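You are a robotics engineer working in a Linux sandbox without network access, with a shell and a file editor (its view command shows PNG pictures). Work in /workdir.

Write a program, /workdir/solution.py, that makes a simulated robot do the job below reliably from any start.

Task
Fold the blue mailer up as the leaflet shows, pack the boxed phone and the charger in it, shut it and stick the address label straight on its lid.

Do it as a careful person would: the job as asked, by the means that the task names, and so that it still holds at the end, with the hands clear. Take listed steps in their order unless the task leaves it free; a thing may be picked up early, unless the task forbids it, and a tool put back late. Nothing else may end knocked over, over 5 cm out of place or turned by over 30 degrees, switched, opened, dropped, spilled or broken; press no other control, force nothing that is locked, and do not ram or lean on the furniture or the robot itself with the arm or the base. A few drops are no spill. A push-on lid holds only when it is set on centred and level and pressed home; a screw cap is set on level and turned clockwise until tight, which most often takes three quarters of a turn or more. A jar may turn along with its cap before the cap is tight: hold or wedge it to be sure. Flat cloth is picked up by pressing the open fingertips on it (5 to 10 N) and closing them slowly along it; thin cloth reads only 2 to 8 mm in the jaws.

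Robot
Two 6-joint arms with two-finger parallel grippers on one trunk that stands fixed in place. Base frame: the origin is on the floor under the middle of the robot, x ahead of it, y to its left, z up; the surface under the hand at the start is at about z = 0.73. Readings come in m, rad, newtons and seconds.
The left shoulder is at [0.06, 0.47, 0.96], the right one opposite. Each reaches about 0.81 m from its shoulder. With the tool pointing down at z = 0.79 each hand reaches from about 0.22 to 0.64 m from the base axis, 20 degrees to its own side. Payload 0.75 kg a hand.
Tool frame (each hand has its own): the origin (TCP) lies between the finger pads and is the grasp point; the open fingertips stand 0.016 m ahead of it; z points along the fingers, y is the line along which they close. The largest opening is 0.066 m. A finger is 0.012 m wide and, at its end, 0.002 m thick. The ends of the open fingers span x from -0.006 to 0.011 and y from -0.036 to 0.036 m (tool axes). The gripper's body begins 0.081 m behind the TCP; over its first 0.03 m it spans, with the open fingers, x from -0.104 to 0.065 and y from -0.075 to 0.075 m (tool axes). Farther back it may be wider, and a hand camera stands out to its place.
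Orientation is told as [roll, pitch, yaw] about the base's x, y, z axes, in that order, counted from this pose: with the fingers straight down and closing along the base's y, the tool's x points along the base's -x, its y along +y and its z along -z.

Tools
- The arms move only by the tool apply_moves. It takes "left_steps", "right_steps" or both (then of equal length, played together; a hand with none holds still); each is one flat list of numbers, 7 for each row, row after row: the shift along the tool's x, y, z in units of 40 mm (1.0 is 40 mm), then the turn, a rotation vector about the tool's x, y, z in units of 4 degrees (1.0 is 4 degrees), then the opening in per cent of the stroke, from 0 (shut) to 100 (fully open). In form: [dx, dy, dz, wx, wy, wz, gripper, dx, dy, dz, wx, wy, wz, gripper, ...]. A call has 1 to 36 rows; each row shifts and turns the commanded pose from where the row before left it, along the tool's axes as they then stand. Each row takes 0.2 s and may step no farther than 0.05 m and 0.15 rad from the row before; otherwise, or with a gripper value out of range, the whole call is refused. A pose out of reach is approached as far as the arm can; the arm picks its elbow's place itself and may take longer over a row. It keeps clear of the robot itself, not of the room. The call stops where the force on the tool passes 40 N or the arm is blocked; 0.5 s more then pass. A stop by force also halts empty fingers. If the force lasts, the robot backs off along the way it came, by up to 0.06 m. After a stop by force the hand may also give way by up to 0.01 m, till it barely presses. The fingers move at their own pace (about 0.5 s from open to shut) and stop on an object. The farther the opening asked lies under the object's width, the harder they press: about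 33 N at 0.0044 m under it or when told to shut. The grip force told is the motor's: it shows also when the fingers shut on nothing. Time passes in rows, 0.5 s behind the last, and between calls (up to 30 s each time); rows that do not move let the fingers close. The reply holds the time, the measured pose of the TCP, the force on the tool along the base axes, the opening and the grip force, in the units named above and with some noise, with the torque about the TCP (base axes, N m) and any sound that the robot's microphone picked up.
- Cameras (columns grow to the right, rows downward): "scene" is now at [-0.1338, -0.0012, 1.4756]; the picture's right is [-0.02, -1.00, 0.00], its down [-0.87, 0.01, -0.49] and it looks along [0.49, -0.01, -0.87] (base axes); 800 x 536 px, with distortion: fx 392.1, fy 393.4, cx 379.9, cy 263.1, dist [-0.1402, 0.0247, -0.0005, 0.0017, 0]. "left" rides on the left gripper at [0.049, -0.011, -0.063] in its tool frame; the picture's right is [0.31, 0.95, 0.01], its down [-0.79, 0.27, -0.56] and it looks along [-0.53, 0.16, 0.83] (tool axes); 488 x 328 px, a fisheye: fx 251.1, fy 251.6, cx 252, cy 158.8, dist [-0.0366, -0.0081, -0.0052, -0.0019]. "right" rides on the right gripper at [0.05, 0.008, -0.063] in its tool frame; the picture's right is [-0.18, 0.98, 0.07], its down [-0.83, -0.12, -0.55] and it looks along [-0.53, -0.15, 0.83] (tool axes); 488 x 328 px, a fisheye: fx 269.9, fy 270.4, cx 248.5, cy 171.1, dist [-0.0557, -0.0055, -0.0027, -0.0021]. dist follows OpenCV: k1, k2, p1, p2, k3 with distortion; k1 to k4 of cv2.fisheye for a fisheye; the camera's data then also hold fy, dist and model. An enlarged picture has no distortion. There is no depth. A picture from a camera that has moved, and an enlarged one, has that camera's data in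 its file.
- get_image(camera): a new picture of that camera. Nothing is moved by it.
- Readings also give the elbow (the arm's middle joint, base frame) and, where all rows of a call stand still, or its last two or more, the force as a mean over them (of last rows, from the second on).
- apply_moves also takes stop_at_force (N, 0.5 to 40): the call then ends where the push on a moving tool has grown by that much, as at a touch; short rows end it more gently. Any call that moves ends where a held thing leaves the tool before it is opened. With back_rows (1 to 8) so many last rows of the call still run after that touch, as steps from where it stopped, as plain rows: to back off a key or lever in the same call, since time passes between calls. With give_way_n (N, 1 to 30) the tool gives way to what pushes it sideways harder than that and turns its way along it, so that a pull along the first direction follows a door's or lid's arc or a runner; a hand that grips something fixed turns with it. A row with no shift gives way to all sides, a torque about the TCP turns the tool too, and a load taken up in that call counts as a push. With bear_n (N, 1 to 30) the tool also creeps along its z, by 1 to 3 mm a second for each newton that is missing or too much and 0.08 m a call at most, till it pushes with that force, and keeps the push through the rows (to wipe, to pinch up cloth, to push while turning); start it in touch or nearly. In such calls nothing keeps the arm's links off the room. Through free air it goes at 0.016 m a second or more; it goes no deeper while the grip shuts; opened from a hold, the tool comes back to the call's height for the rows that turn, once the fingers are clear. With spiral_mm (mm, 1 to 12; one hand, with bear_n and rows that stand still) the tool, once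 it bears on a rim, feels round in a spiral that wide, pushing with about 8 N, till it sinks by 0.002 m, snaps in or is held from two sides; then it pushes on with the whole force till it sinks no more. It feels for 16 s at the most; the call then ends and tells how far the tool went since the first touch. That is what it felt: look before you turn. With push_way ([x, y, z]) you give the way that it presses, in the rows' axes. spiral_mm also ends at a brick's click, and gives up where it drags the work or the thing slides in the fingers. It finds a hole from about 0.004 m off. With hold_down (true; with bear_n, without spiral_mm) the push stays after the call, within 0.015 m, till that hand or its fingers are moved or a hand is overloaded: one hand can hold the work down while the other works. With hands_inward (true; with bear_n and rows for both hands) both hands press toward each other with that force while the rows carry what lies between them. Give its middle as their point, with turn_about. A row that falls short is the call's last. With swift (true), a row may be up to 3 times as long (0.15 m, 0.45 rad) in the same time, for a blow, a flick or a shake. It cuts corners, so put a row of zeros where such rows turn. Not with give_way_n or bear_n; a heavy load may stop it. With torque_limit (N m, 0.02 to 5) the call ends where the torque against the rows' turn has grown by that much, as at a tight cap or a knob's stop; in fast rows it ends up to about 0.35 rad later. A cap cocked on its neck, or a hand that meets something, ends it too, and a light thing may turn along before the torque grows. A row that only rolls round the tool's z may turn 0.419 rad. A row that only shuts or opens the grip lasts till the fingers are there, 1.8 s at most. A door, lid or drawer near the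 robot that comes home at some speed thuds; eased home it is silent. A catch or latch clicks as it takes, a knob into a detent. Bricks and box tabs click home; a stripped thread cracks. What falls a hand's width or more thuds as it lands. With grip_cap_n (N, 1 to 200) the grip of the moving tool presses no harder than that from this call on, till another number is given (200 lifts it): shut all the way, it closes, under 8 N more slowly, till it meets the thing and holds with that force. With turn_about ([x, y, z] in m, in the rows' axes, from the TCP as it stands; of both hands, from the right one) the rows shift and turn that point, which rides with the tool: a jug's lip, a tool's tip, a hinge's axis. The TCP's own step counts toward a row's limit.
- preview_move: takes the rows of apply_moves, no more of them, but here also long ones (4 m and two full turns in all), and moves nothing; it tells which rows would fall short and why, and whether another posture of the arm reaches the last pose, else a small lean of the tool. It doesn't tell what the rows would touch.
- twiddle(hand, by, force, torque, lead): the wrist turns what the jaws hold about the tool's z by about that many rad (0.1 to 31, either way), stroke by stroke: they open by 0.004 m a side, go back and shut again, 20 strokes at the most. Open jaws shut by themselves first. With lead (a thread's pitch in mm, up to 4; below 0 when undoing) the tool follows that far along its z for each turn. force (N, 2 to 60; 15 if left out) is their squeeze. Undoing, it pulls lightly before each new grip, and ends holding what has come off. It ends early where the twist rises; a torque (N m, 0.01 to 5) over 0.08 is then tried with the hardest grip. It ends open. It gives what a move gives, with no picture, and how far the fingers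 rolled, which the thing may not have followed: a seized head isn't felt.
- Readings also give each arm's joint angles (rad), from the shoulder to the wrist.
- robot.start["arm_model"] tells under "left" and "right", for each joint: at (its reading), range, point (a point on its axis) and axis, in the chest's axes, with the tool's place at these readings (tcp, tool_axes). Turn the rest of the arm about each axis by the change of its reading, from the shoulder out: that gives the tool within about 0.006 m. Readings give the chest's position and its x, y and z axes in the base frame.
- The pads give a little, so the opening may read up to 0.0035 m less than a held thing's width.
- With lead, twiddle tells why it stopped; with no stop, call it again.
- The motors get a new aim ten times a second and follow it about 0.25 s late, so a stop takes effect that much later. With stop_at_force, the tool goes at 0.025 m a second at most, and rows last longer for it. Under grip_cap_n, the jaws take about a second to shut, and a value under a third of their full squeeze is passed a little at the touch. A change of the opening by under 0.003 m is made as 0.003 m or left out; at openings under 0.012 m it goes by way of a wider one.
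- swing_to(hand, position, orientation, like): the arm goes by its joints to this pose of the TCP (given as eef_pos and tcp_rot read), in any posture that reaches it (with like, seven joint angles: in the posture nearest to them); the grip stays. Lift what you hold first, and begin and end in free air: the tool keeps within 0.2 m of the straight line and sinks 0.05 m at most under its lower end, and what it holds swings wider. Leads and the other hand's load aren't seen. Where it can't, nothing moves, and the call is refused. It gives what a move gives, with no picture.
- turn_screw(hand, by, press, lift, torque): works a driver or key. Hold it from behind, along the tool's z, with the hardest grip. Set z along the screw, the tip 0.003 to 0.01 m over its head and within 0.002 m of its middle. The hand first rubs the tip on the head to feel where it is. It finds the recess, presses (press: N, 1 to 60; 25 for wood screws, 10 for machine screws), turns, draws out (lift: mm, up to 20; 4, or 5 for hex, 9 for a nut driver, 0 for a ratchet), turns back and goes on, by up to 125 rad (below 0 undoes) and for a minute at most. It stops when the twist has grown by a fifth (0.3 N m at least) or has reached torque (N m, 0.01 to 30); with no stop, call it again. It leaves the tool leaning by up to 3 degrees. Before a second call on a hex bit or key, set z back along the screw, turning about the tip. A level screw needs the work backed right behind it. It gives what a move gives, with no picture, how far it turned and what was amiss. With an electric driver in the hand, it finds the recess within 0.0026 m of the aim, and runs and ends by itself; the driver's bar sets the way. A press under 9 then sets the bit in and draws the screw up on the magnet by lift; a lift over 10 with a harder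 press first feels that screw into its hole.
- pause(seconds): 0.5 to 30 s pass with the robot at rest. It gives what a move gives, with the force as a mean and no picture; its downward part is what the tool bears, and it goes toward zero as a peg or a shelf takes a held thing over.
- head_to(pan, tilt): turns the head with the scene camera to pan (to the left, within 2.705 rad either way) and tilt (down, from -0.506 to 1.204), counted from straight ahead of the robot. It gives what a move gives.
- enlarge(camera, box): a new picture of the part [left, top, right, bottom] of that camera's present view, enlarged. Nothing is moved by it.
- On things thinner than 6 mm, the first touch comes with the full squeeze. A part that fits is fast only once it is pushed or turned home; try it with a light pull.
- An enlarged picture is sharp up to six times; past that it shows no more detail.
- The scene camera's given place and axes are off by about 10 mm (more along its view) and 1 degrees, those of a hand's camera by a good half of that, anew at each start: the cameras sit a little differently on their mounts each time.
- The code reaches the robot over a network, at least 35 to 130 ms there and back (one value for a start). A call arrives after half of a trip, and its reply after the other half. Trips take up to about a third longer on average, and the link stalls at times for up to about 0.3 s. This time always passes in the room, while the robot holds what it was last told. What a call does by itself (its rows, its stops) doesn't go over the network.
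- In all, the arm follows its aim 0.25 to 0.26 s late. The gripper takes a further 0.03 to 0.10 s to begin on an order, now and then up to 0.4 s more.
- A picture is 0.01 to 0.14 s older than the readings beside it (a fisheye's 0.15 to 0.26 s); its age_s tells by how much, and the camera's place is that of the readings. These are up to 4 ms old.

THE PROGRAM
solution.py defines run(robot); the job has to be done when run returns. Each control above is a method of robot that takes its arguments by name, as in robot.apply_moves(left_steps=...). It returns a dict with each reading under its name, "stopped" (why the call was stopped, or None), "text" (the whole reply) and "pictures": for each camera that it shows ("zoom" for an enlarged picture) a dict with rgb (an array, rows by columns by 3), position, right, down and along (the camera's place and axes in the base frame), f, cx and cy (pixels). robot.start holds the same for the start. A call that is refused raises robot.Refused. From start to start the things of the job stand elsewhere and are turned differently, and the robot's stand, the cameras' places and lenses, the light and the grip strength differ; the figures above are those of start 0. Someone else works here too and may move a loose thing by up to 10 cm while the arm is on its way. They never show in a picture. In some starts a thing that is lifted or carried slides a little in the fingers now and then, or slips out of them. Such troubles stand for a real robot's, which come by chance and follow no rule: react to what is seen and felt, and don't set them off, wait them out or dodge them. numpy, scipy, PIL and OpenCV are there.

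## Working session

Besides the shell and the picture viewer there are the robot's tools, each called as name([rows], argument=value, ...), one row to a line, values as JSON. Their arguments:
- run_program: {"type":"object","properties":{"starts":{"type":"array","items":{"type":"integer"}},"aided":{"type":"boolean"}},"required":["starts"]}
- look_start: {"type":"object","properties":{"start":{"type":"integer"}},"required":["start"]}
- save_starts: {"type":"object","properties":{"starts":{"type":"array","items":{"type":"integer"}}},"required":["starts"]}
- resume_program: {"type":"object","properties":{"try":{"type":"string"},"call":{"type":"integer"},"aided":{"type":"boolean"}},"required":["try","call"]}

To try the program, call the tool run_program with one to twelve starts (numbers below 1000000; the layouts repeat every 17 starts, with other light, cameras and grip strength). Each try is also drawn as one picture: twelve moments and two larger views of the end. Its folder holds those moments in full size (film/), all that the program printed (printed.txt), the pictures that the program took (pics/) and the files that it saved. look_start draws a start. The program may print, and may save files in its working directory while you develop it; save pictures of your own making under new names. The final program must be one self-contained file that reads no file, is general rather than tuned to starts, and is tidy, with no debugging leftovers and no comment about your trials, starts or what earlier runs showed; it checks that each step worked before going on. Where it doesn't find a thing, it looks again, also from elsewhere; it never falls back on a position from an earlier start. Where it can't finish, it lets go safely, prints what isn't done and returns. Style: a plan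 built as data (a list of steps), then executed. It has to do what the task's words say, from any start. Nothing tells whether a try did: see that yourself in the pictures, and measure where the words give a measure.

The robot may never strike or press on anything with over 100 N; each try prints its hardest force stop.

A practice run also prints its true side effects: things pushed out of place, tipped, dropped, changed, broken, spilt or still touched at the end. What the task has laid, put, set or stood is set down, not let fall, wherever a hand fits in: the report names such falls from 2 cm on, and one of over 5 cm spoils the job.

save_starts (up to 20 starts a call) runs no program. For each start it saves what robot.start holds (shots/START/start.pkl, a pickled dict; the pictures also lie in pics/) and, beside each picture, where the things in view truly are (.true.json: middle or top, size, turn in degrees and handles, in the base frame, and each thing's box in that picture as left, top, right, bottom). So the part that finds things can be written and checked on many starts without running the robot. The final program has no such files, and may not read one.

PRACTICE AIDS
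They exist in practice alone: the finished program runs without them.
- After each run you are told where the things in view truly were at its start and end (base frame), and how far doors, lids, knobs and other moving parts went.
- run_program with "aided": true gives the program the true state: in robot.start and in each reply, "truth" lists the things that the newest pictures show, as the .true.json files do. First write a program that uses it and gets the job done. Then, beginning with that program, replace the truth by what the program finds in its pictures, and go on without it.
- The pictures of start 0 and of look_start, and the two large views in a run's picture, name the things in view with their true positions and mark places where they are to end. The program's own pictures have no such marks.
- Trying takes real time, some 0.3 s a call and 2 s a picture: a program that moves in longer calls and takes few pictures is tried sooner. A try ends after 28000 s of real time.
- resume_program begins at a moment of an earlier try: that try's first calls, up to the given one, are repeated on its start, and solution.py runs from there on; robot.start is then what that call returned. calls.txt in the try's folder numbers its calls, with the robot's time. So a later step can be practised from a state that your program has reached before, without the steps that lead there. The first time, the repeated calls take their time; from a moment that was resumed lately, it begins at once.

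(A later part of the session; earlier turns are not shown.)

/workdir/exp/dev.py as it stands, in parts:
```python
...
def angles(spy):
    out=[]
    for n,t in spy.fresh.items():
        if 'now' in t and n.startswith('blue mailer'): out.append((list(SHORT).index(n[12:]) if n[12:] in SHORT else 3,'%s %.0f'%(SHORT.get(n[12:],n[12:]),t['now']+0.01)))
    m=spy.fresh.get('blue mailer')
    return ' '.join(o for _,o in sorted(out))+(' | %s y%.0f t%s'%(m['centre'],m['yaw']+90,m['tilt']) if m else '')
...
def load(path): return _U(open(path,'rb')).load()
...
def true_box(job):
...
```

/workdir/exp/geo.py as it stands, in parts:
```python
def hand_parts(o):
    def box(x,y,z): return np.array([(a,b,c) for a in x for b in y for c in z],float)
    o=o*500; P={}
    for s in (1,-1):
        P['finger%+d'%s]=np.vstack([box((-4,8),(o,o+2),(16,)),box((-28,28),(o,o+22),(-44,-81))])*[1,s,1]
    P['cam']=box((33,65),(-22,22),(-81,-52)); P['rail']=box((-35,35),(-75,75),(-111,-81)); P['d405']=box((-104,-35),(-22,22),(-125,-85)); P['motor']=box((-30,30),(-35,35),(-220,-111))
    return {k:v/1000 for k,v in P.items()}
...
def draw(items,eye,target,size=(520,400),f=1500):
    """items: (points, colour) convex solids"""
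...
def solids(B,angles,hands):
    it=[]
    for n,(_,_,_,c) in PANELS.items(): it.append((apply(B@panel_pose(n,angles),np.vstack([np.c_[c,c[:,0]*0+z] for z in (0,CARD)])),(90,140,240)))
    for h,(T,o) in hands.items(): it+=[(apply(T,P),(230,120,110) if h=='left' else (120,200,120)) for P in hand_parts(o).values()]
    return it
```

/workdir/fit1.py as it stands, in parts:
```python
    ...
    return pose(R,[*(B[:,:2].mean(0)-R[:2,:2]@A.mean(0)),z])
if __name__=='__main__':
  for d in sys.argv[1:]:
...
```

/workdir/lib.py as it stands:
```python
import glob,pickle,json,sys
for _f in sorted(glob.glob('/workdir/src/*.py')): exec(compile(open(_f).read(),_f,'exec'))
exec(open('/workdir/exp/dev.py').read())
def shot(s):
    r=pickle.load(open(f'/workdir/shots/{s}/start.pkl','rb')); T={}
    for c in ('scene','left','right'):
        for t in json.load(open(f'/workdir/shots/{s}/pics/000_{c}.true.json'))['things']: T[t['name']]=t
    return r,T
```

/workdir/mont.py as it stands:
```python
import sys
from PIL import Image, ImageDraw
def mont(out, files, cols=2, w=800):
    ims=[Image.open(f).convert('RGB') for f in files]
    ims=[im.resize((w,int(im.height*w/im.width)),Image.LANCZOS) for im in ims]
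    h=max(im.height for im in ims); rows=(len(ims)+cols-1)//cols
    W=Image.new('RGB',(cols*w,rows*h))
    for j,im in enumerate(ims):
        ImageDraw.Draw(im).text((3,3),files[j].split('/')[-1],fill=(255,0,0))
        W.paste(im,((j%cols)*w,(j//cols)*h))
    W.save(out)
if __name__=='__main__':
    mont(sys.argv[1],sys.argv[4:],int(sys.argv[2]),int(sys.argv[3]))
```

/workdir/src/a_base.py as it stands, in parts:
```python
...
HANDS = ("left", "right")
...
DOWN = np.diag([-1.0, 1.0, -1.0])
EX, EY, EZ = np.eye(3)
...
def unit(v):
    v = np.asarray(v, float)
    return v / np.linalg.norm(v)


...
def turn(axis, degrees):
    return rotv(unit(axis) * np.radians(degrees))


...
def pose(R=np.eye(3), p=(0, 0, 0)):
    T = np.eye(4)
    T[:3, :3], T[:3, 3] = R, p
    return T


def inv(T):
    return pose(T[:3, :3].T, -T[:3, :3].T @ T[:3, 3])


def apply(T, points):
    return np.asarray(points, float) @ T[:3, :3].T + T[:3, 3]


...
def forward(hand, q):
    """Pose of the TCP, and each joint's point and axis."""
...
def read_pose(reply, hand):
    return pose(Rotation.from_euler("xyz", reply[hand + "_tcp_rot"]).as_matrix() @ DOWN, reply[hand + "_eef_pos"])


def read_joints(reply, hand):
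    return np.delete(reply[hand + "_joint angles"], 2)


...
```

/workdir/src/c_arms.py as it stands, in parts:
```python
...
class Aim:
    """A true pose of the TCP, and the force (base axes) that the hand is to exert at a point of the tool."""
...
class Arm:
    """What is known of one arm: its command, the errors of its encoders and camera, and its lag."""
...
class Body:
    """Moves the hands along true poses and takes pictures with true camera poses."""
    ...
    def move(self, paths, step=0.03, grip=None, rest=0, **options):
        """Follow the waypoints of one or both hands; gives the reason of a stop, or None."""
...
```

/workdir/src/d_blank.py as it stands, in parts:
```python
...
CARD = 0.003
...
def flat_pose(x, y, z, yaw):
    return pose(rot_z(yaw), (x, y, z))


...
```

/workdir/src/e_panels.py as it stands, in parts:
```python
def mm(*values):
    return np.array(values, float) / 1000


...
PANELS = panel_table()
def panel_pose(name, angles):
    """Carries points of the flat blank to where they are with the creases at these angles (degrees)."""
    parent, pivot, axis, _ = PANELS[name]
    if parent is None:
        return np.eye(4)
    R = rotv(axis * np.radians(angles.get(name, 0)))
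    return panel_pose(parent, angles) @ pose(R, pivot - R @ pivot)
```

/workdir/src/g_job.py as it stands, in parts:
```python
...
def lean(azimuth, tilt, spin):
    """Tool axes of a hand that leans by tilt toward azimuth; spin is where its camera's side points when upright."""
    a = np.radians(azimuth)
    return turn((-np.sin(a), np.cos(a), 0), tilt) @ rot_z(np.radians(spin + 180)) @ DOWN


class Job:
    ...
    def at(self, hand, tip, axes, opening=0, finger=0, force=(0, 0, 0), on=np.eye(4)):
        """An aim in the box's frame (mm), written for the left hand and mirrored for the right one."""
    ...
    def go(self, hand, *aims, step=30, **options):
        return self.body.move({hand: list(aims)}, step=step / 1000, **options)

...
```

```bash
cd /workdir && cat exp/dev.py exp/cal.py exp/e12.py exp/geo.py
```

```text
import pickle, sys, os, copy, traceback
np.set_printoptions(suppress=True, linewidth=220, precision=1)
SHORT={'front wall':'FW','back wall':'BW','lid':'LID','tuck flap':'TF'}
for _s in HANDS:
    for _a,_b in (('front ear','fe'),('back ear','be'),('outer wall','ow'),('wall top','wt'),('inner wall','iw'),('lid wing','wg')): SHORT[_s+' '+_a]=_s[0].upper()+_b
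class Spy:
    def __init__(s,robot): s.r=robot; s.start=robot.start; s.Refused=robot.Refused; s.n=0; s.truth={}; s.fresh={}; s.note(robot.start)
    def note(s,r):
        for t in r.get('truth') or []: s.truth[t['name']]=t; s.fresh[t['name']]=t
    def __getattr__(s,name):
        def f(**k):
            s.n+=1
            if name not in('get_image','enlarge'): s.fresh={}
            r=getattr(s.r,name)(**k); s.note(r)
            if r.get('stopped'): print('   STOP',s.n,r['stopped'][:150])
            for line in r['text'].split('\n'):
                key=line.split(':')[0]
                if name not in('get_image','enlarge') and not key.startswith(('left_','right_','left joints','right joints','chest','head pan','stopped','stops so')) and key!='t': print('   TEXT',s.n,line[:200])
            return r
        return f
def angles(spy):
    out=[]
    for n,t in spy.fresh.items():
        if 'now' in t and n.startswith('blue mailer'): out.append((list(SHORT).index(n[12:]) if n[12:] in SHORT else 3,'%s %.0f'%(SHORT.get(n[12:],n[12:]),t['now']+0.01)))
    m=spy.fresh.get('blue mailer')
    return ' '.join(o for _,o in sorted(out))+(' | %s y%.0f t%s'%(m['centre'],m['yaw']+90,m['tilt']) if m else '')
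def report(body,B,tag,hands=HANDS):
    s=''
    for h in hands:
        W=body.where(h); G=body.arms[h].goal.T; tip=apply(inv(B)@W,[0,0,TIP])*1000
        s+=' %s tip%s e%s F%s'%(h[0].upper(),tip,tip-apply(inv(B)@G,[0,0,TIP])*1000,np.round(np.array(body.reply[h+'_force'])@B[:3,:3]).astype(int))
    print('#%d'%body.robot.n,tag,s,angles(body.robot))
class _P(pickle.Pickler):
    def persistent_id(s,o):
        if isinstance(o,type) and globals().get(o.__name__) is o and o.__module__==Spy.__module__: return o.__name__
class _U(pickle.Unpickler):
    def persistent_load(s,n): return globals()[n]
def dump(o,path):
    with open(path,'wb') as f: _P(f).dump(o)
def load(path): return _U(open(path,'rb')).load()
def checkpoint(body,name,extra):
    r=body.robot; body.robot=None; dump((body,extra,r.n,r.truth),'ck_%s.pkl'%name); body.robot=r; print('CHECKPOINT',name,'call',r.n,'t',body.reply['t'])
def restore(spy,path):
    body,extra,spy.n,spy.truth=load('/workdir/runs/'+path); body.robot=spy
    for a in body.arms.values():
        if isinstance(a.goal,np.ndarray): a.goal=Aim(a.goal); a.strain=np.zeros(6)
    return body,extra
def run(robot):
    sys.stdout=open('out.txt','w',buffering=1)
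    try: main(Spy(robot))
    except Exception: traceback.print_exc(file=sys.stdout)
def tp(B,tip,R,at=(0,0,TIP),F=(0,0,0),g=None):
    return Aim(B@pose(R,np.array(tip)/1000-R@np.array(at)),B[:3,:3]@np.array(F,float),at,g)
def zoom(body,B,centre=(0.04,0,0.04),half=0.24):
    u=body.wide.project(apply(B,centre)); w=half*body.wide.f[0]/0.87
    return body.look('scene',[u[0]-w,u[1]-w*.67,u[0]+w,u[1]+w*.67])
def ang(body,*names):
    inv_={v:k for k,v in SHORT.items()}; f=body.robot.fresh
    return '/'.join(('%.0f'%(f['blue mailer '+inv_[n]]['now']+0.01) if 'blue mailer '+inv_[n] in f else '?') for n in names)
def rep(body,B,h,tag,*names):
    a=body.arms[h]; f=apply(inv(B)@body.where(h),a.goal.at)*1000; F=np.array(body.reply[h+'_force'])@B[:3,:3]; m=body.robot.fresh.get('blue mailer')
    print('#%d %s %s e%s F%s q5 %.1f g%.1f %s'%(body.robot.n,tag,np.round(f).astype(int),f-apply(inv(B)@a.goal.T,a.goal.at)*1000,np.round(F).astype(int),body.joints(h)[4],body.reply[h+'_grip_width']*1000,ang(body,*names)),'%s y%.0f t%s'%(m['centre'],m['yaw']+90,m['tilt']) if m else '')
LONG={'front':'front wall','back':'back wall','lid':'lid','flap':'tuck flap'}
for _s in HANDS:
    for _a,_b in (('front ear','front ear'),('back ear','back ear'),('outer','outer wall'),('top','wall top'),('inner','inner wall'),('wing','lid wing')): LONG[_s+' '+_a]=_s+' '+_b
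def true_box(job):
    f=job.body.robot.fresh; P=[]
    for n,l in LONG.items():
        t=f.get('blue mailer '+l)
        if t: job.angles[n]=t['now']
    for n in ('front','back','left outer','right outer'):
        t=f.get('blue mailer '+LONG[n])
        if t: P.append((PANELS[n][1],t['pivot']))
    m=f.get('blue mailer')
    if m:
        P.append((np.zeros(3),m['centre'])); yaw=np.radians(m['yaw']+90); a,b=map(np.array,zip(*P))
        x=least_squares(lambda x:np.r_[(apply(flat_pose(x[0],x[1],0,x[2]),a)-b)[:,:2].ravel(),(x[2]-yaw)*0.057],[0.3,0,yaw]).x
        job.box=flat_pose(x[0],x[1],job.box[2,3],x[2])
def note(job,h,tag,*names): rep(job.body,job.box,h,tag,*names)
def save(job,name): b=job.body; job.body=None; checkpoint(b,name,job); job.body=b
def resume(robot,path):
    body,job=restore(robot,path)
    if isinstance(job,np.ndarray): B=job; job=Job(body); job.box=B
    job.body=body; return job
def startup(robot):
    body=Body(robot)
    for h in HANDS: body.swing(h,pose(DOWN,(0.3,0.36*SIDE[h],0.98)))
    body.call('head_to',pan=0,tilt=0.95)
    body.wide=v=body.look('scene'); B,sc=find_blank(v,0.73)
    v=zoom(body,B,(0.06,0,0),0.29); S=[(v,match_blank(v,B))]; B,e=calibrate(body,S,B)
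    C=pose(p=B[:3,3])
    for p,az,tilt,spin in [((50,150,170),0,10,180),((70,150,110),0,25,180),((20,170,100),90,5,140),((40,140,130),180,25,100),((80,150,90),0,0,80),((40,150,120),180,25,30),((0,140,100),30,30,90),((0,130,120),100,15,200)]:
        body.move({h:tp(C,np.array(p)*[1,SIDE[h],1],lean(az*SIDE[h],tilt,spin*SIDE[h])) for h in HANDS},step=0.03,rest=2)
        for h in HANDS:
            body.arms[h].learn_lag(body.reply); v=body.look(h); m=match_blank(v,B)
            if m is not None: S.append((v,m))
    B,e=calibrate(body,S,B); print(len(S),B[:3,3]*1000,np.degrees(yaw_of(B)),e)
    body.move({h:tp(B,(0,170*SIDE[h],120),lean(0,0,150*SIDE[h])) for h in HANDS},step=0.03); report(body,B,'ready')
    checkpoint(body,'cal',B)
    return body,B
def main(robot):
    job=resume(robot,'018_start8/ck_cal.pkl'); body=job.body
    h='left'; o='right'; N=('Lwg','LID','BW'); x=176
    job.hold(o,170,35,lean(130,20,270),26)
    job.prise(h,'left wing',(170,131.8),90,180,1,top=48); note(job,h,'free',*N); true_box(job)
    job.let_go(h,70); job.let_go(o); job.hold(o,-10,55,lean(150,15,270),20)
    R=lean(90,50,0)
    job.go(h,job.at(h,(x,150,80),lean(90,50,180),30,1),job.at(h,(x,150,80),R,30,-1),job.at(h,(x,142,8),R,30,-1),job.at(h,(x,136,2.5),R,30,-1)); job.go(h,job.at(h,(x,122,2.5),R,30,-1),step=6); note(job,h,'under',*N); print(body.joints(h))
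    def G(w,b=0,l=0,g=0,F=(0,0,0)): return job.at(h,(x,110,0 if g else 1.5),lean(90,90,0),g,1*0-1,F,panel_pose('left wing',{'left wing':w,'back':b,'lid':l}))
    job.go(h,G(40,g=30),G(40,g=15),G(40),step=6,rest=3); note(job,h,'pinch',*N)
    zoom(body,job.box); save(job,'wing')
    for a,w in ((15,40),(30,35),(45,20),(60,10),(75,0),(85,0)):
        job.go(h,G(w,a,6,F=(0,0,2)),step=10); note(job,h,a,*N)
    job.let_go(o); job.go(o,job.at(o,(-20,230,120),lean(0,0,200)))
    for a,w in ((100,-5),(115,-12),(130,-20),(140,-25),(150,-28),(158,-32)):
        job.go(h,G(w,a,6),step=10); zoom(body,job.box); note(job,h,a,*N)
    body.call('pause',seconds=12)
    for a,w,l in ((140,-20,4),(125,-12,3),(110,-8,2),(92,-5,1)):
        job.go(h,G(w,a,l),step=15); note(job,h,a,*N)
    T=body.arms[h].goal.T; job.go(h,Aim(T,opening=0.04),rest=2); job.go(h,Aim(T@pose(p=(0,0,-0.05))))
    zoom(body,job.box); report(body,job.box,'end'); save(job,'up')
def hand_parts(o):
    def box(x,y,z): return np.array([(a,b,c) for a in x for b in y for c in z],float)
    o=o*500; P={}
    for s in (1,-1):
        P['finger%+d'%s]=np.vstack([box((-4,8),(o,o+2),(16,)),box((-28,28),(o,o+22),(-44,-81))])*[1,s,1]
    P['cam']=box((33,65),(-22,22),(-81,-52)); P['rail']=box((-35,35),(-75,75),(-111,-81)); P['d405']=box((-104,-35),(-22,22),(-125,-85)); P['motor']=box((-30,30),(-35,35),(-220,-111))
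    return {k:v/1000 for k,v in P.items()}
from scipy.spatial import ConvexHull
def draw(items,eye,target,size=(520,400),f=1500):
    """items: (points, colour) convex solids"""
    z=unit(np.array(target)-eye); x=unit(np.cross(z,EZ)); C=inv(pose(np.column_stack([x,np.cross(z,x),z]),eye))
    im=np.full((size[1],size[0],3),235,np.uint8); zb=np.zeros(size[::-1]); V,U=np.mgrid[:size[1],:size[0]]
    for P,col in items:
        P=apply(C,P); H=ConvexHull(P); uv=P[:,:2]/P[:,2:]*f+np.array(size)/2
        for s,e in zip(H.simplices,H.equations):
            if e[3]<=0: continue
            m=cv2.fillConvexPoly(np.zeros(size[::-1],np.uint8),np.round(uv[s]).astype(np.int32),1)>0
            w=-(e[0]*(U[m]-size[0]/2)/f+e[1]*(V[m]-size[1]/2)/f+e[2])/e[3]; w=np.minimum(w,1/P[s,2].min()); k=w>zb[m]; vv,uu=V[m][k],U[m][k]
            zb[vv,uu]=w[k]; im[vv,uu]=np.array(col)*(0.55+0.45*max(0,e[:3]@unit([-.4,-.7,-.6])))
    return im
def solids(B,angles,hands):
    it=[]
    for n,(_,_,_,c) in PANELS.items(): it.append((apply(B@panel_pose(n,angles),np.vstack([np.c_[c,c[:,0]*0+z] for z in (0,CARD)])),(90,140,240)))
    for h,(T,o) in hands.items(): it+=[(apply(T,P),(230,120,110) if h=='left' else (120,200,120)) for P in hand_parts(o).values()]
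    return it
```

```bash
cd /workdir && ls runs pics start0/pics runs/020_start8 runs/020_start8/pics runs/020_start8/film && cat runs/020_start8/out.txt | cut -c1-200 && python3 -c "
import json
d=json.load(open('shots/8/pics/000_scene.true.json'))
for t in d['things']: print(t)
print([k for k in d])
"
```

```text
pics:
a.png
b.png
starts0.png
starts1.png
top.png

runs:
002_start4
003_start4
003_start8
004_start4
005_start8
006_start8
007_start8
008_start8
009_start8
010_start8
011_start8
012_start8
013_start8
014_start8
015_start8
016_start8
017_start10
017_start13
017_start8
018_start8
019_start8
020_start8
021_start8

runs/020_start8:
calls.txt
ck_up.pkl
ck_wing.pkl
film
film.png
out.txt
pics
printed.txt
solution.py

runs/020_start8/film:
00_30s.png
01_38s.png
02_43s.png
03_48s.png
04_55s.png
05_68s.png
06_78s.png
07_84s.png
08_90s.png
09_107s.png
10_113s.png
11_117s.png

runs/020_start8/pics:
056_zoom.json
056_zoom.png
068_zoom.json
068_zoom.png
071_zoom.json
071_zoom.png
073_zoom.json
073_zoom.png
075_zoom.json
075_zoom.png
077_zoom.json
077_zoom.png
079_zoom.json
079_zoom.png
089_zoom.json
089_zoom.png

start0/pics:
000_left.json
000_left.png
000_right.json
000_right.png
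000_scene.json
000_scene.png
#34 prised [167 118  30] e[-2.9  1.8 -6.8] F[-5 16  7] q5 1.1 g65.9 37 [0.338, 0.0, 0.728] y6 t0
#35 free [171 137  25] e[ 1.1 -1.1 -0.2] F[ 7 -6 -2] q5 1.0 g65.9 14/0/0 [0.338, 0.0, 0.728] y6 t0
#42 under [175 124   2] e[-1.2  2.5 -0.2] F[-4  3  2] q5 0.8 g31.0 14/0/0 [0.34, 0.002, 0.728] y7 t0
[0.4 0.8 1.6 1.4 0.8 2.5]
#43 pinch [174 103  19] e[-1.8 -0.7 -0.6] F[ 1 -2  1] q5 0.8 g1.8 39/-1/2 [0.339, 0.002, 0.728] y7 t0
CHECKPOINT wing call 44 t 72.8
#45 15 [161 103  56] e[-2.1 -0.4 -1.2] F[ 4 -4 -6] q5 0.6 g1.8 40/5/17 [0.339, 0.002, 0.728] y7 t0
#46 30 [145 104  80] e[-1.5 -0.8 -2.5] F[ 4 -2 -7] q5 0.7 g1.8 35/6/31 [0.339, 0.002, 0.728] y7 t0
#47 45 [124 108  98] e[-2.9  0.1 -2.5] F[ 2 -2 -1] q5 1.1 g1.8 19/7/45 [0.338, 0.002, 0.728] y8 t0
#48 60 [100 110 112] e[-2.9  0.1 -2.2] F[ 3 -3 -1] q5 1.3 g1.8 9/7/59 [0.337, 0.003, 0.728] y8 t0
#49 75 [ 74 110 121] e[-3.4  0.4 -2.7] F[-2 -2  1] q5 1.4 g1.8 -2/7/74 [0.336, 0.003, 0.728] y9 t0
#50 85 [ 54 110 124] e[-1.6 -0.1 -2.2] F[ 6 -2 -7] q5 1.4 g1.8 -2/8/83 [0.336, 0.003, 0.728] y9 t0
#54 100 [ 26 111 125] e[1.  1.5 1.4] F[ 3 -2 -3] q5 1.4 g1.8 -7/11/93 [0.334, 0.004, 0.731] y9 t2
#56 115 [ -2 110 115] e[0.3 0.8 1.3] F[ 2 -3 -2] q5 1.4 g1.8 -12/11/109 [0.332, 0.004, 0.73] y7 t1
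#58 130 [-26 108 100] e[ 0.6 -0.   0.7] F[ 3 -2 -4] q5 1.2 g1.8 -19/10/125 [0.333, 0.004, 0.729] y6 t0
#60 140 [-41 109  88] e[0.7 1.2 2. ] F[ 3 -3 -2] q5 1.1 g1.8 -23/10/135 [0.334, 0.005, 0.729] y6 t1
#62 150 [-50 107  75] e[4.5 0.  5.5] F[ 3 -1 -1] q5 1.0 g1.8 -26/18/139 [0.334, 0.004, 0.729] y6 t0
#64 158 [-56 104  65] e[ 6.3 -1.4  9.2] F[3 1 3] q5 0.9 g1.8 -29/24/141 [0.334, 0.002, 0.728] y6 t0
#66 140 [-42 110  86] e[-1.4  1.6  0.7] F[-3  3  4] q5 1.2 g1.8 -19/10/134 [0.331, 0.006, 0.728] y6 t0
#67 125 [-19 111 106] e[-1.1  1.8  0.6] F[-3  1  5] q5 1.4 g1.8 -11/10/119 [0.331, 0.006, 0.728] y7 t0
#68 110 [ 11 111 119] e[ 0.6  1.  -0.4] F[-3  1  6] q5 1.4 g1.8 -7/9/103 [0.33, 0.006, 0.728] y6 t0
#69 92 [ 46 111 124] e[-2.4  0.8 -1.9] F[-4  1  3] q5 1.4 g1.8 -6/8/85 [0.329, 0.004, 0.728] y7 t0
#72 end  L tip[ 53.8 161.5 123.3] e[ 0.9  1.8 -1. ] F[ 2 -2 -4] R tip[ -19.3 -230.3  119.9] e[-1.2  0.3 -0.1] F[ 4  3 -2] LID 8 Lbe -1 Low 0 Lwt 0 Liw 0 Lwg -6 Rbe -1 Row 0 Rwt 0 Riw 0 Rwg 0 | [0.329,
CHECKPOINT up call 72 t 116.6
{'name': 'blue mailer', 'centre': [0.338, 0.002, 0.728], 'size': [0.186, 0.103, 0.003], 'yaw': -83.0, 'tilt': 0, 'foot_top_z': [0.727, 0.73], 'box': [367, 323, 451, 367]}
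{'name': 'boxed phone', 'centre': [0.522, 0.42, 0.735], 'size': [0.132, 0.056, 0.017], 'yaw': -39.0, 'tilt': 0, 'foot_top_z': [0.727, 0.744], 'box': [230, 254, 284, 295]}
{'name': 'blue mailer inside', 'top': [0.342, 0.002, 0.73], 'size': [0.142, 0.076], 'yaw': -83.0}
{'name': 'charger', 'centre': [0.52, 0.267, 0.736], 'size': [0.054, 0.039, 0.018], 'yaw': -76.0, 'tilt': 0, 'foot_top_z': [0.727, 0.745], 'box': [301, 269, 322, 285]}
{'name': 'address label', 'centre': [0.505, -0.302, 0.802], 'size': [0.056, 0.076, 0.0], 'yaw': -90.0, 'tilt': 0, 'foot_top_z': [0.802, 0.803], 'box': [520, 263, 547, 288]}
{'name': 'blue mailer left inner wall', 'centre': [0.315, 0.188, 0.728], 'handles': [[0.312, 0.209, 0.728]], 'moves': 'turns', 'axis': [0.99, 0.12, 0.0], 'pivot': [0.318, 0.159, 0.728], 'now': -0.0, 'shut_open': [90.0, 0.0], 'box': [313, 329, 340, 367]}
{'name': 'blue mailer left wall top', 'centre': [0.319, 0.156, 0.728], 'moves': 'turns', 'axis': [0.99, 0.12, 0.0], 'pivot': [0.319, 0.153, 0.728], 'now': -0.0, 'shut_open': [90.0, 0.0], 'box': [338, 329, 343, 367]}
{'name': 'blue mailer left outer wall', 'centre': [0.323, 0.124, 0.728], 'moves': 'turns', 'axis': [0.99, 0.12, 0.0], 'pivot': [0.326, 0.094, 0.728], 'now': -0.0, 'shut_open': [90.0, 0.0], 'box': [341, 327, 368, 369]}
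{'name': 'blue mailer left back ear', 'centre': [0.403, 0.123, 0.728], 'handles': [[0.397, 0.139, 0.728]], 'moves': 'turns', 'axis': [0.99, 0.12, 0.0], 'pivot': [0.408, 0.101, 0.728], 'now': 0.0, 'shut_open': [90.0, 0.0], 'box': [350, 307, 369, 327]}
{'name': 'blue mailer left lid wing', 'centre': [0.484, 0.124, 0.728], 'handles': [[0.492, 0.146, 0.728]], 'moves': 'turns', 'axis': [0.99, 0.12, 0.0], 'pivot': [0.485, 0.103, 0.728], 'now': 0.0, 'shut_open': [90.0, 0.0], 'box': [352, 279, 372, 306]}
{'name': 'blue mailer left front ear', 'centre': [0.245, 0.103, 0.728], 'handles': [[0.247, 0.121, 0.728]], 'moves': 'turns', 'axis': [0.99, 0.12, 0.0], 'pivot': [0.246, 0.081, 0.728], 'now': -0.0, 'shut_open': [90.0, 0.0], 'box': [348, 367, 370, 388]}
{'name': 'blue mailer back wall', 'centre': [0.418, 0.012, 0.728], 'moves': 'turns', 'axis': [0.12, -0.99, 0.0], 'pivot': [0.389, 0.008, 0.728], 'now': -0.0, 'shut_open': [90.0, 0.0], 'box': [369, 304, 443, 327]}
{'name': 'blue mailer right front ear', 'centre': [0.273, -0.12, 0.728], 'handles': [[0.278, -0.136, 0.728]], 'moves': 'turns', 'axis': [-0.99, -0.12, 0.0], 'pivot': [0.268, -0.098, 0.728], 'now': -0.0, 'shut_open': [90.0, 0.0], 'box': [450, 361, 474, 386]}
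{'name': 'blue mailer front wall', 'centre': [0.258, -0.008, 0.728], 'moves': 'turns', 'axis': [-0.12, 0.99, 0.0], 'pivot': [0.287, -0.005, 0.728], 'now': 0.0, 'shut_open': [90.0, 0.0], 'box': [369, 362, 454, 389]}
{'name': 'blue mailer right outer wall', 'centre': [0.353, -0.12, 0.728], 'moves': 'turns', 'axis': [-0.99, -0.12, 0.0], 'pivot': [0.349, -0.091, 0.728], 'now': -0.0, 'shut_open': [90.0, 0.0], 'box': [445, 321, 478, 363]}
{'name': 'blue mailer lid', 'centre': [0.497, 0.021, 0.728], 'moves': 'turns', 'axis': [0.12, -0.99, 0.0], 'pivot': [0.447, 0.015, 0.728], 'now': -0.0, 'shut_open': [90.0, 0.0], 'box': [371, 275, 437, 306]}
['time_s', 'things']
```

View /workdir/start0/pics/000_scene.png

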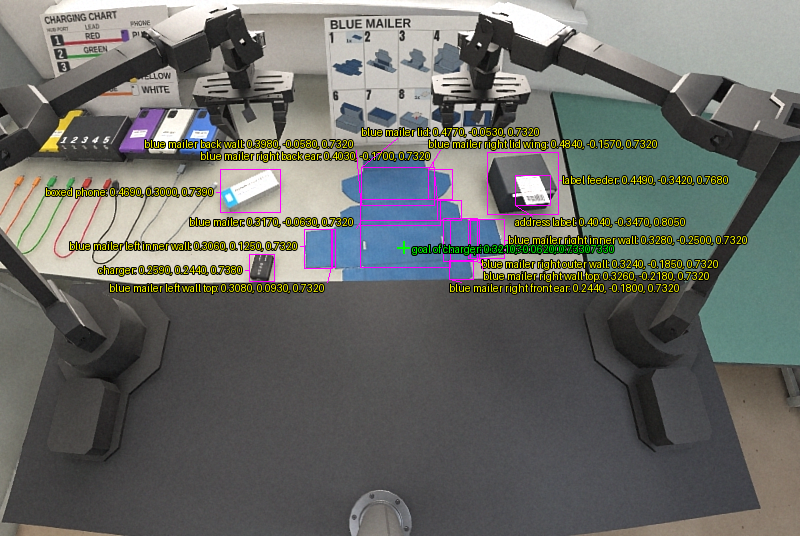

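View /workdir/runs/020_start8/film.png

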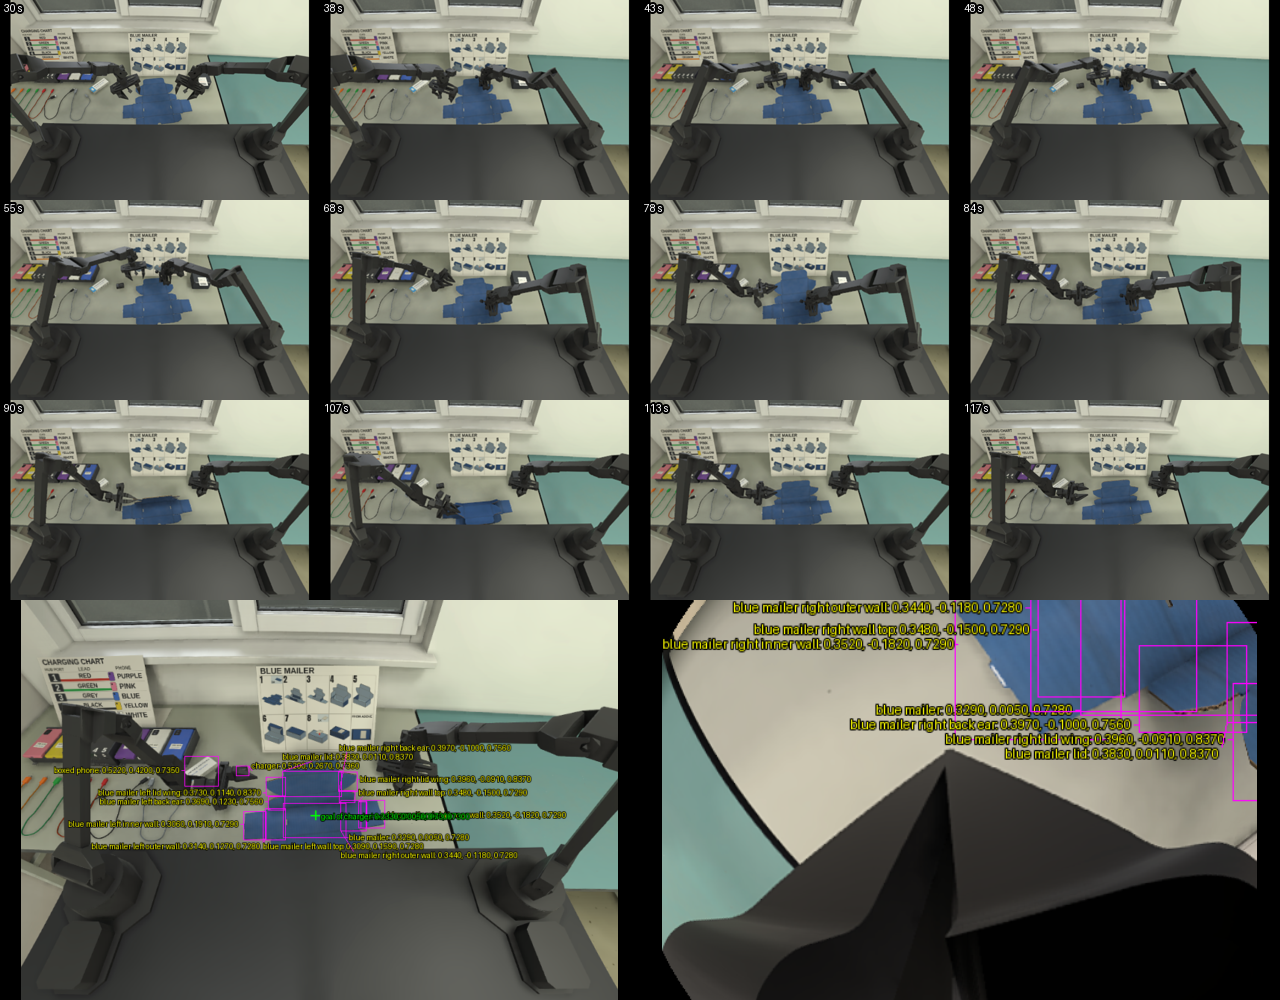

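```bash
cd /workdir && ls runs/002_start4/pics | head -30; python3 -c "
import json
seen=set()
for s in (8,4,0):
  for c in ('scene','left','right'):
    d=json.load(open(f'shots/{s}/pics/000_{c}.true.json'))
    for t in d['things']:
        if t['name'] not in seen and ('mailer' not in t['name'] or 'flap' in t['name']): print(s,t)
        seen.add(t['name'])
"
```

```text
000_left.json
000_left.png
000_right.json
000_right.png
000_scene.json
000_scene.png
002_scene.json
002_scene.png
003_zoom.json
003_zoom.png
004_zoom.json
004_zoom.png
005_zoom.json
005_zoom.png
006_zoom.json
006_zoom.png
007_zoom.json
007_zoom.png
008_zoom.json
008_zoom.png
009_zoom.json
009_zoom.png
010_zoom.json
010_zoom.png
011_zoom.json
011_zoom.png
013_scene.json
013_scene.png
014_zoom.json
014_zoom.png
8 {'name': 'boxed phone', 'centre': [0.522, 0.42, 0.735], 'size': [0.132, 0.056, 0.017], 'yaw': -39.0, 'tilt': 0, 'foot_top_z': [0.727, 0.744], 'box': [230, 254, 284, 295]}
8 {'name': 'charger', 'centre': [0.52, 0.267, 0.736], 'size': [0.054, 0.039, 0.018], 'yaw': -76.0, 'tilt': 0, 'foot_top_z': [0.727, 0.745], 'box': [301, 269, 322, 285]}
8 {'name': 'address label', 'centre': [0.505, -0.302, 0.802], 'size': [0.056, 0.076, 0.0], 'yaw': -90.0, 'tilt': 0, 'foot_top_z': [0.802, 0.803], 'box': [520, 263, 547, 288]}
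0 {'name': 'label feeder', 'centre': [0.449, -0.342, 0.768], 'size': [0.12, 0.118, 0.075], 'yaw': -83.0, 'tilt': 0, 'foot_top_z': [0.73, 0.805], 'box': [487, 152, 558, 214]}
```

```bash
cd /workdir && python3 mont.py pics/a.png 3 480 runs/002_start4/pics/00[3-9]_zoom.png runs/002_start4/pics/01[01]_zoom.png
```

```text
(no output)
```

View /workdir/pics/a.png

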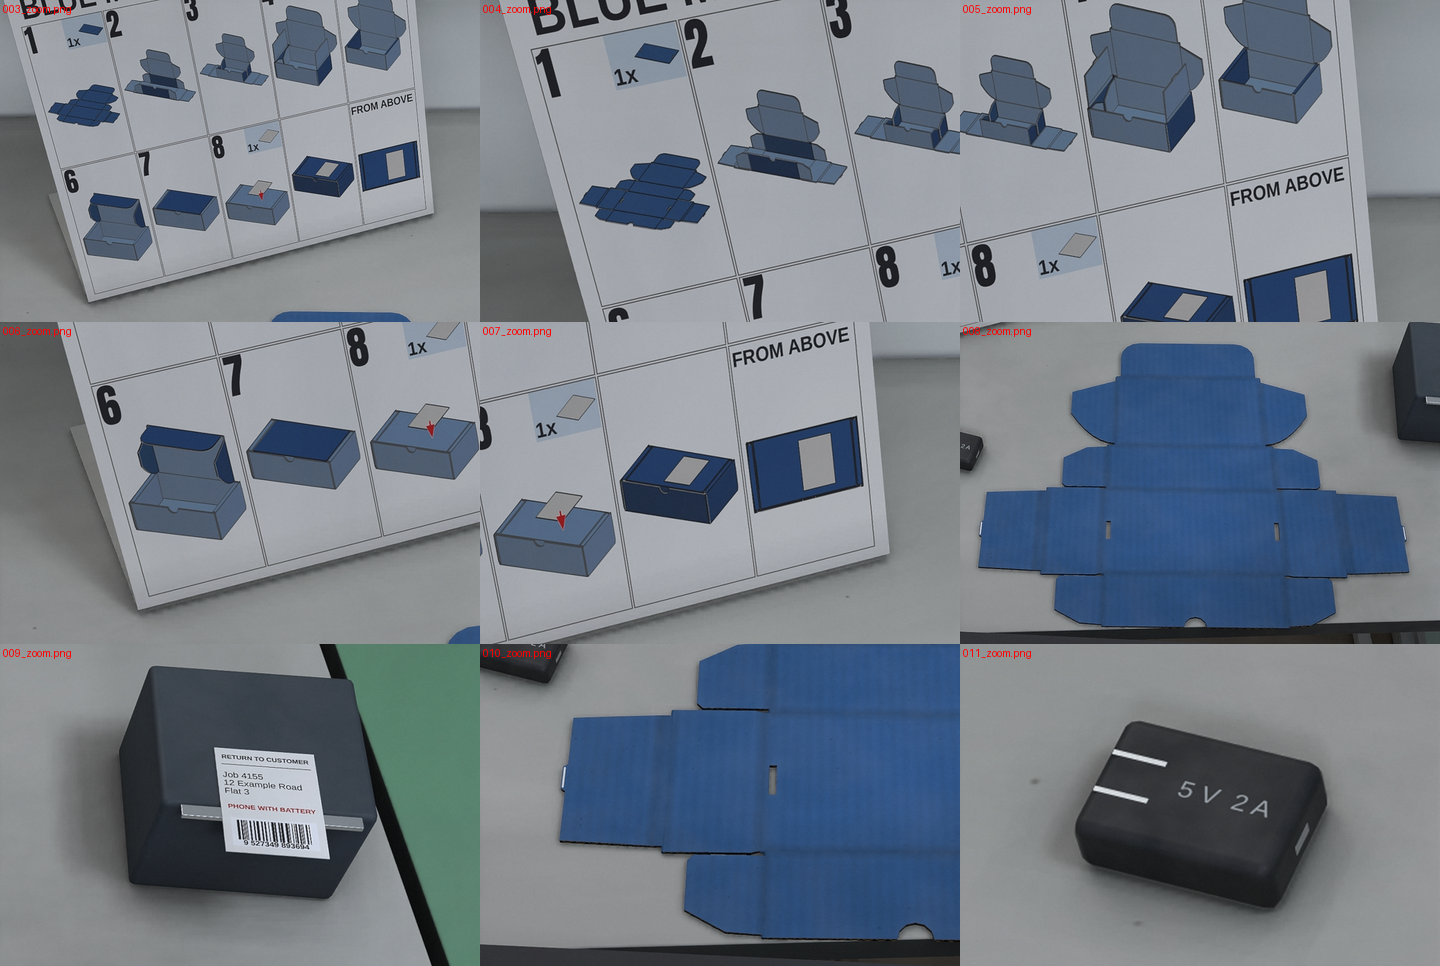

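```bash
cd /workdir && cat > dry.py <<'EOF'
"""offline kinematic dry run: python3 dry.py exp/eN.py ; prints min clearances per go()/move call"""
exec(open('/workdir/lib.py').read()); exec(open('/workdir/exp/geo.py').read())
import itertools, functools
def dense(P,n=5):
    H=ConvexHull(P); E={tuple(sorted(e)) for s in H.simplices for e in itertools.combinations(s,2)}
    return np.vstack([P]+[P[a]+(P[b]-P[a])*np.linspace(0,1,2+int(np.linalg.norm(P[b]-P[a])/0.006))[1:-1,None] for a,b in E]),np.unique(np.round(H.equations,6),axis=0)
@functools.lru_cache(None)
def parts(o): return {k:dense(v) for k,v in hand_parts(o/1000).items()}
PAN={n:dense(np.vstack([np.c_[c,c[:,0]*0+z] for z in (0,CARD)])) for n,(_,_,_,c) in PANELS.items()}
def gap(A,TA,B,TB):
    X=inv(TB)@TA
    a=(apply(X,A[0])@B[1][:,:3].T+B[1][:,3]).max(1).min(); b=(apply(inv(X),B[0])@A[1][:,:3].T+A[1][:,3]).max(1).min()
    return min(a,b)*1000
PLAT=dense(np.array([(x,y,z) for x in(0.1,0.19) for y in(-.5,.5) for z in(.7,.833)]))
def clear(job,st,moving):
    out={}
    def put(k,g,what):
        if k not in out or g<out[k][0]: out[k]=(g,what)
    for h in moving:
        T,o=st[h]; o2=[k for k in HANDS if k!=h][0]
        for n,P in parts(round(o*1000)).items():
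            put('plat',gap(P,T,PLAT,np.eye(4)),h[0]+n)
            if n[0]!='f': put('table',(apply(T,P[0])[:,2].min()-job.box[2,3])*1000,h[0]+n)
            for m,Q in parts(round(st[o2][1]*1000)).items(): put('hands',gap(P,T,Q,st[o2][0]),h[0]+n+'/'+m)
            for m,Q in PAN.items():
                if n[0]=='f' and (m=='floor' or any(k in m for k in getattr(job,'touch',()))): continue
                put('fing' if n[0]=='f' else 'body',gap(P,T,Q,job.box@panel_pose(m,job.angles)),h[0]+n+'/'+m)
    return out
class Dry:
    Refused=Exception
    def __init__(s): s.n=0; s.truth={}; s.fresh={}; s.start={}
JOB=[None]; ROWS=[]; SNAPS=[]
_cf=Arm.command_for
def cf(self,goal):
    r=_cf(self,goal); ROWS.append((self.hand,self.q.copy(),{h:(a.goal.T,a.opening) for h,a in JOB[0].body.arms.items()})); return r
Arm.command_for=cf
def call(self,name,**k):
    self.robot.n+=1; r=dict(self.reply); r['stopped']=None
    r['t']+=k.get('seconds',0)+0.5+0.2*len(k.get('left_steps',k.get('right_steps',[])))/7
    for h,a in self.arms.items():
        q=a.q-a.offsets; T=forward(h,q)[0]; r[h+'_eef_pos']=T[:3,3]; r[h+'_tcp_rot']=Rotation.from_matrix(T[:3,:3]@DOWN).as_euler('xyz'); r[h+'_joint angles']=np.insert(q,2,0); r[h+'_grip_width']=max(a.opening,0.002)
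    self.reply=r; return r
Body.call=call
_mv=Body.move
def mv(self,paths,*a,**k):
    ROWS.clear(); r=_mv(self,paths,*a,**k); best={}
    for h,q,st in ROWS[::-3]:
        for key,v in clear(JOB[0],st,[h]).items():
            if key not in best or v[0]<best[key][0]: best[key]=v
    Q=np.array([q for _,q,_ in ROWS]); f=sys._getframe(1)
    while f.f_code.co_name in('go','both'): f=f.f_back
    w=' '.join('%s %.0f(%s)'%(k,*v) for k,v in best.items() if v[0]<(3 if k=='fing' else 12))
    if Q[:,4].min()<0.35: w+=' q5 %.2f'%Q[:,4].min()
    if Q[:,2].min()<0.6: w+=' q3 %.2f'%Q[:,2].min()
    if abs(Q[:,5]).max()>2.8: w+=' q6 %.2f'%abs(Q[:,5]).max()
    if Q[:,4].max()>2.05: w+=' q5 %.2f'%Q[:,4].max()
    if w: print('  %s:%d %s'%(f.f_code.co_name,f.f_lineno,'+'.join(h[0] for h in paths)),w)
    return r
Body.move=mv
_res=resume
def resume(robot,path):
    JOB[0]=_res(robot,path); return JOB[0]
def note(*a): pass
def report(*a): pass
def save(job,name):
    print('t',job.body.reply['t'])
def zoom(body,*a,**k):
    job=JOB[0]; it=solids(job.box,job.angles,{h:(a.goal.T,a.opening) for h,a in body.arms.items()}); c=apply(job.box,[0,0,.07])
    SNAPS.append(np.vstack([draw(it,apply(job.box,e),c,(360,260),800) for e in ([-.8,.05,.45],[-.1,.9,.3])]))
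if __name__=='__main__':
    for f in sys.argv[1:]: exec(compile(open(f).read(),f,'exec'))
    try: main(Dry())
    finally:
        if SNAPS: cv2.imwrite('/workdir/pics/dry.png',np.hstack(SNAPS[-4:])[...,::-1])
EOF
cat > exp/e14.py <<'EOF'
def drag(job,goal,x=-15,y=70,force=10):
    R=lean(110,15,300)
    def tips(z,F=0): return {h:job.at(h,(x,y,z),R,force=(0,0,-F)) for h in HANDS}
    b=job.body
    b.move(tips(70)); b.move(tips(8)); b.move({h:[tips(3)[h],tips(2,force)[h]] for h in HANDS},step=0.004); zoom(b,job.box)
    A=tips(2,force); job.box=goal; E=tips(2,force); P={}
    for h in HANDS:
        d=unit(E[h].T[:3,3]-A[h].T[:3,3])*0.5*force
        P[h]=[Aim(A[h].T,A[h].force+d,A[h].at),Aim(E[h].T,E[h].force+d,E[h].at),E[h]]
    b.move(P,step=0.008); b.move({h:[tips(3)[h],tips(70)[h]] for h in HANDS},step=0.02)
def main(robot):
    job=resume(robot,'020_start8/ck_up.pkl'); body=job.body; job.angles.update(back=85,lid=8)
    zoom(body,job.box); true_box(job)
    drag(job,flat_pose(0.385,0,job.box[2,3],0)); zoom(body,job.box); true_box(job); report(body,job.box,'dragged')
    job.go('right',job.at('right',(-20,190,110),lean(0,0,270))); save(job,'fwd')
    h='left'; N=('FW',); R=lean(180,3.5,270)
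    def G(a,z=0,F=0,g=66): return job.at(h,(-46,45,3+z),R,66,-1,(0,0,-F),pose(p=mm(-46,0,3))@pose(turn(EY,a))@pose(p=-mm(-46,0,3)))
    def W(a,z=0,F=0,g=66):
        A=G(a,z); A.force=-F*EZ; A.opening=g/1000; return A
    print(apply(inv(job.box)@G(0).T,mm(2,33,16))*1000)
    job.go(h,W(0,60),W(0,6)); job.go(h,W(0,0),W(0,-1,22),step=4); note(job,h,'down',*N)
    job.go(h,W(0,-1,22,0),grip={h:0},grip_cap_n=12,rest=4); note(job,h,'shut',*N)
    for a in (8,16,24,32,38):
        job.go(h,W(a,-1,18,0),step=5); note(job,h,a,*N)
    zoom(body,job.box)
    job.go(h,W(38,-1,18,66),grip={h:0.066},rest=2); job.go(h,W(30,0,0),W(0,50)); note(job,h,'free',*N)
EOF
sed -i "/note(self,hand,'prised'/d" src/g_job.py; time python3 dry.py exp/e14.py
```

```text
Traceback (most recent call last):
  File "/workdir/dry.py", line 72, in <module>
    try: main(Dry())
         ~~~~^^^^^^^
  File "exp/e14.py", line 14, in main
    drag(job,flat_pose(0.385,0,job.box[2,3],0)); zoom(body,job.box); true_box(job); report(body,job.box,'dragged')
    ~~~~^^^^^^^^^^^^^^^^^^^^^^^^^^^^^^^^^^^^^^^
  File "exp/e14.py", line 5, in drag
    b.move(tips(70)); b.move(tips(8)); b.move({h:[tips(3)[h],tips(2,force)[h]] for h in HANDS},step=0.004); zoom(b,job.box)
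    ~~~~~~^^^^^^^^^^
  File "/workdir/dry.py", line 46, in mv
    ROWS.clear(); r=_mv(self,paths,*a,**k); best={}
                    ~~~^^^^^^^^^^^^^^^^^^^
  File "/workdir/src/c_arms.py", line 152, in move
    new = [arm.command_for(A.toward(B, s, change)) for arm, A, B, change in zip(arms, starts, ends, turns)]
           ~~~~~~~~~~~~~~~^^^^^^^^^^^^^^^^^^^^^^^^
  File "/workdir/dry.py", line 35, in cf
    r=_cf(self,goal); ROWS.append((self.hand,self.q.copy(),{h:(a.goal.T,a.opening) for h,a in JOB[0].body.arms.items()})); return r
  File "/workdir/src/c_arms.py", line 87, in command_for
    raise Trouble(f"the {self.hand} hand can't reach {np.round(goal.T[:3, 3] * 1000)} {q}")
Trouble: the left hand can't reach [313.  74. 812.] [ 1.   0.5  1.8  0.1  0.6 -3.1]

real	0m1.178s
user	0m0.921s
sys	0m0.193s
```

```bash
cd /workdir && sed -i 's/R=lean(110,15,300)/R=lean(90,12,265)/' exp/e14.py && sed -i "s/^    zoom(body,job.box); true_box(job)$/    zoom(body,job.box); true_box(job); job.go('left',job.at('left',(-20,230,120),lean(0,0,0)),job.at('left',(-20,230,120),lean(0,0,260)))/" exp/e14.py && time python3 dry.py exp/e14.py
```

```text
  drag:5 l+r body -10(rrail/flap)
  drag:5 l+r body -12(lrail/left wing)
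  drag:5 l+r body -13(lrail/left wing)
  drag:10 l+r fing -1(lfinger+1/front) body -13(lrail/left wing)
  drag:10 l+r body -13(lrail/left wing)
  main:15 r body -9(rrail/flap)
t 145.10000000000002
[-111.9   45.    -1. ]
  main:21 l fing 2(lfinger+1/front)
  main:21 l fing 2(lfinger+1/front)
  main:22 l fing -0(lfinger-1/front)
  main:24 l fing 1(lfinger-1/front)
  main:24 l body 11(lmotor/flap)
  main:24 l body -15(lmotor/flap)
  main:24 l body -24(lmotor/flap)
  main:26 l body -24(lmotor/flap)
  main:26 l body -18(lmotor/flap)
real	0m1.836s
user	0m1.895s
sys	0m0.090s
```

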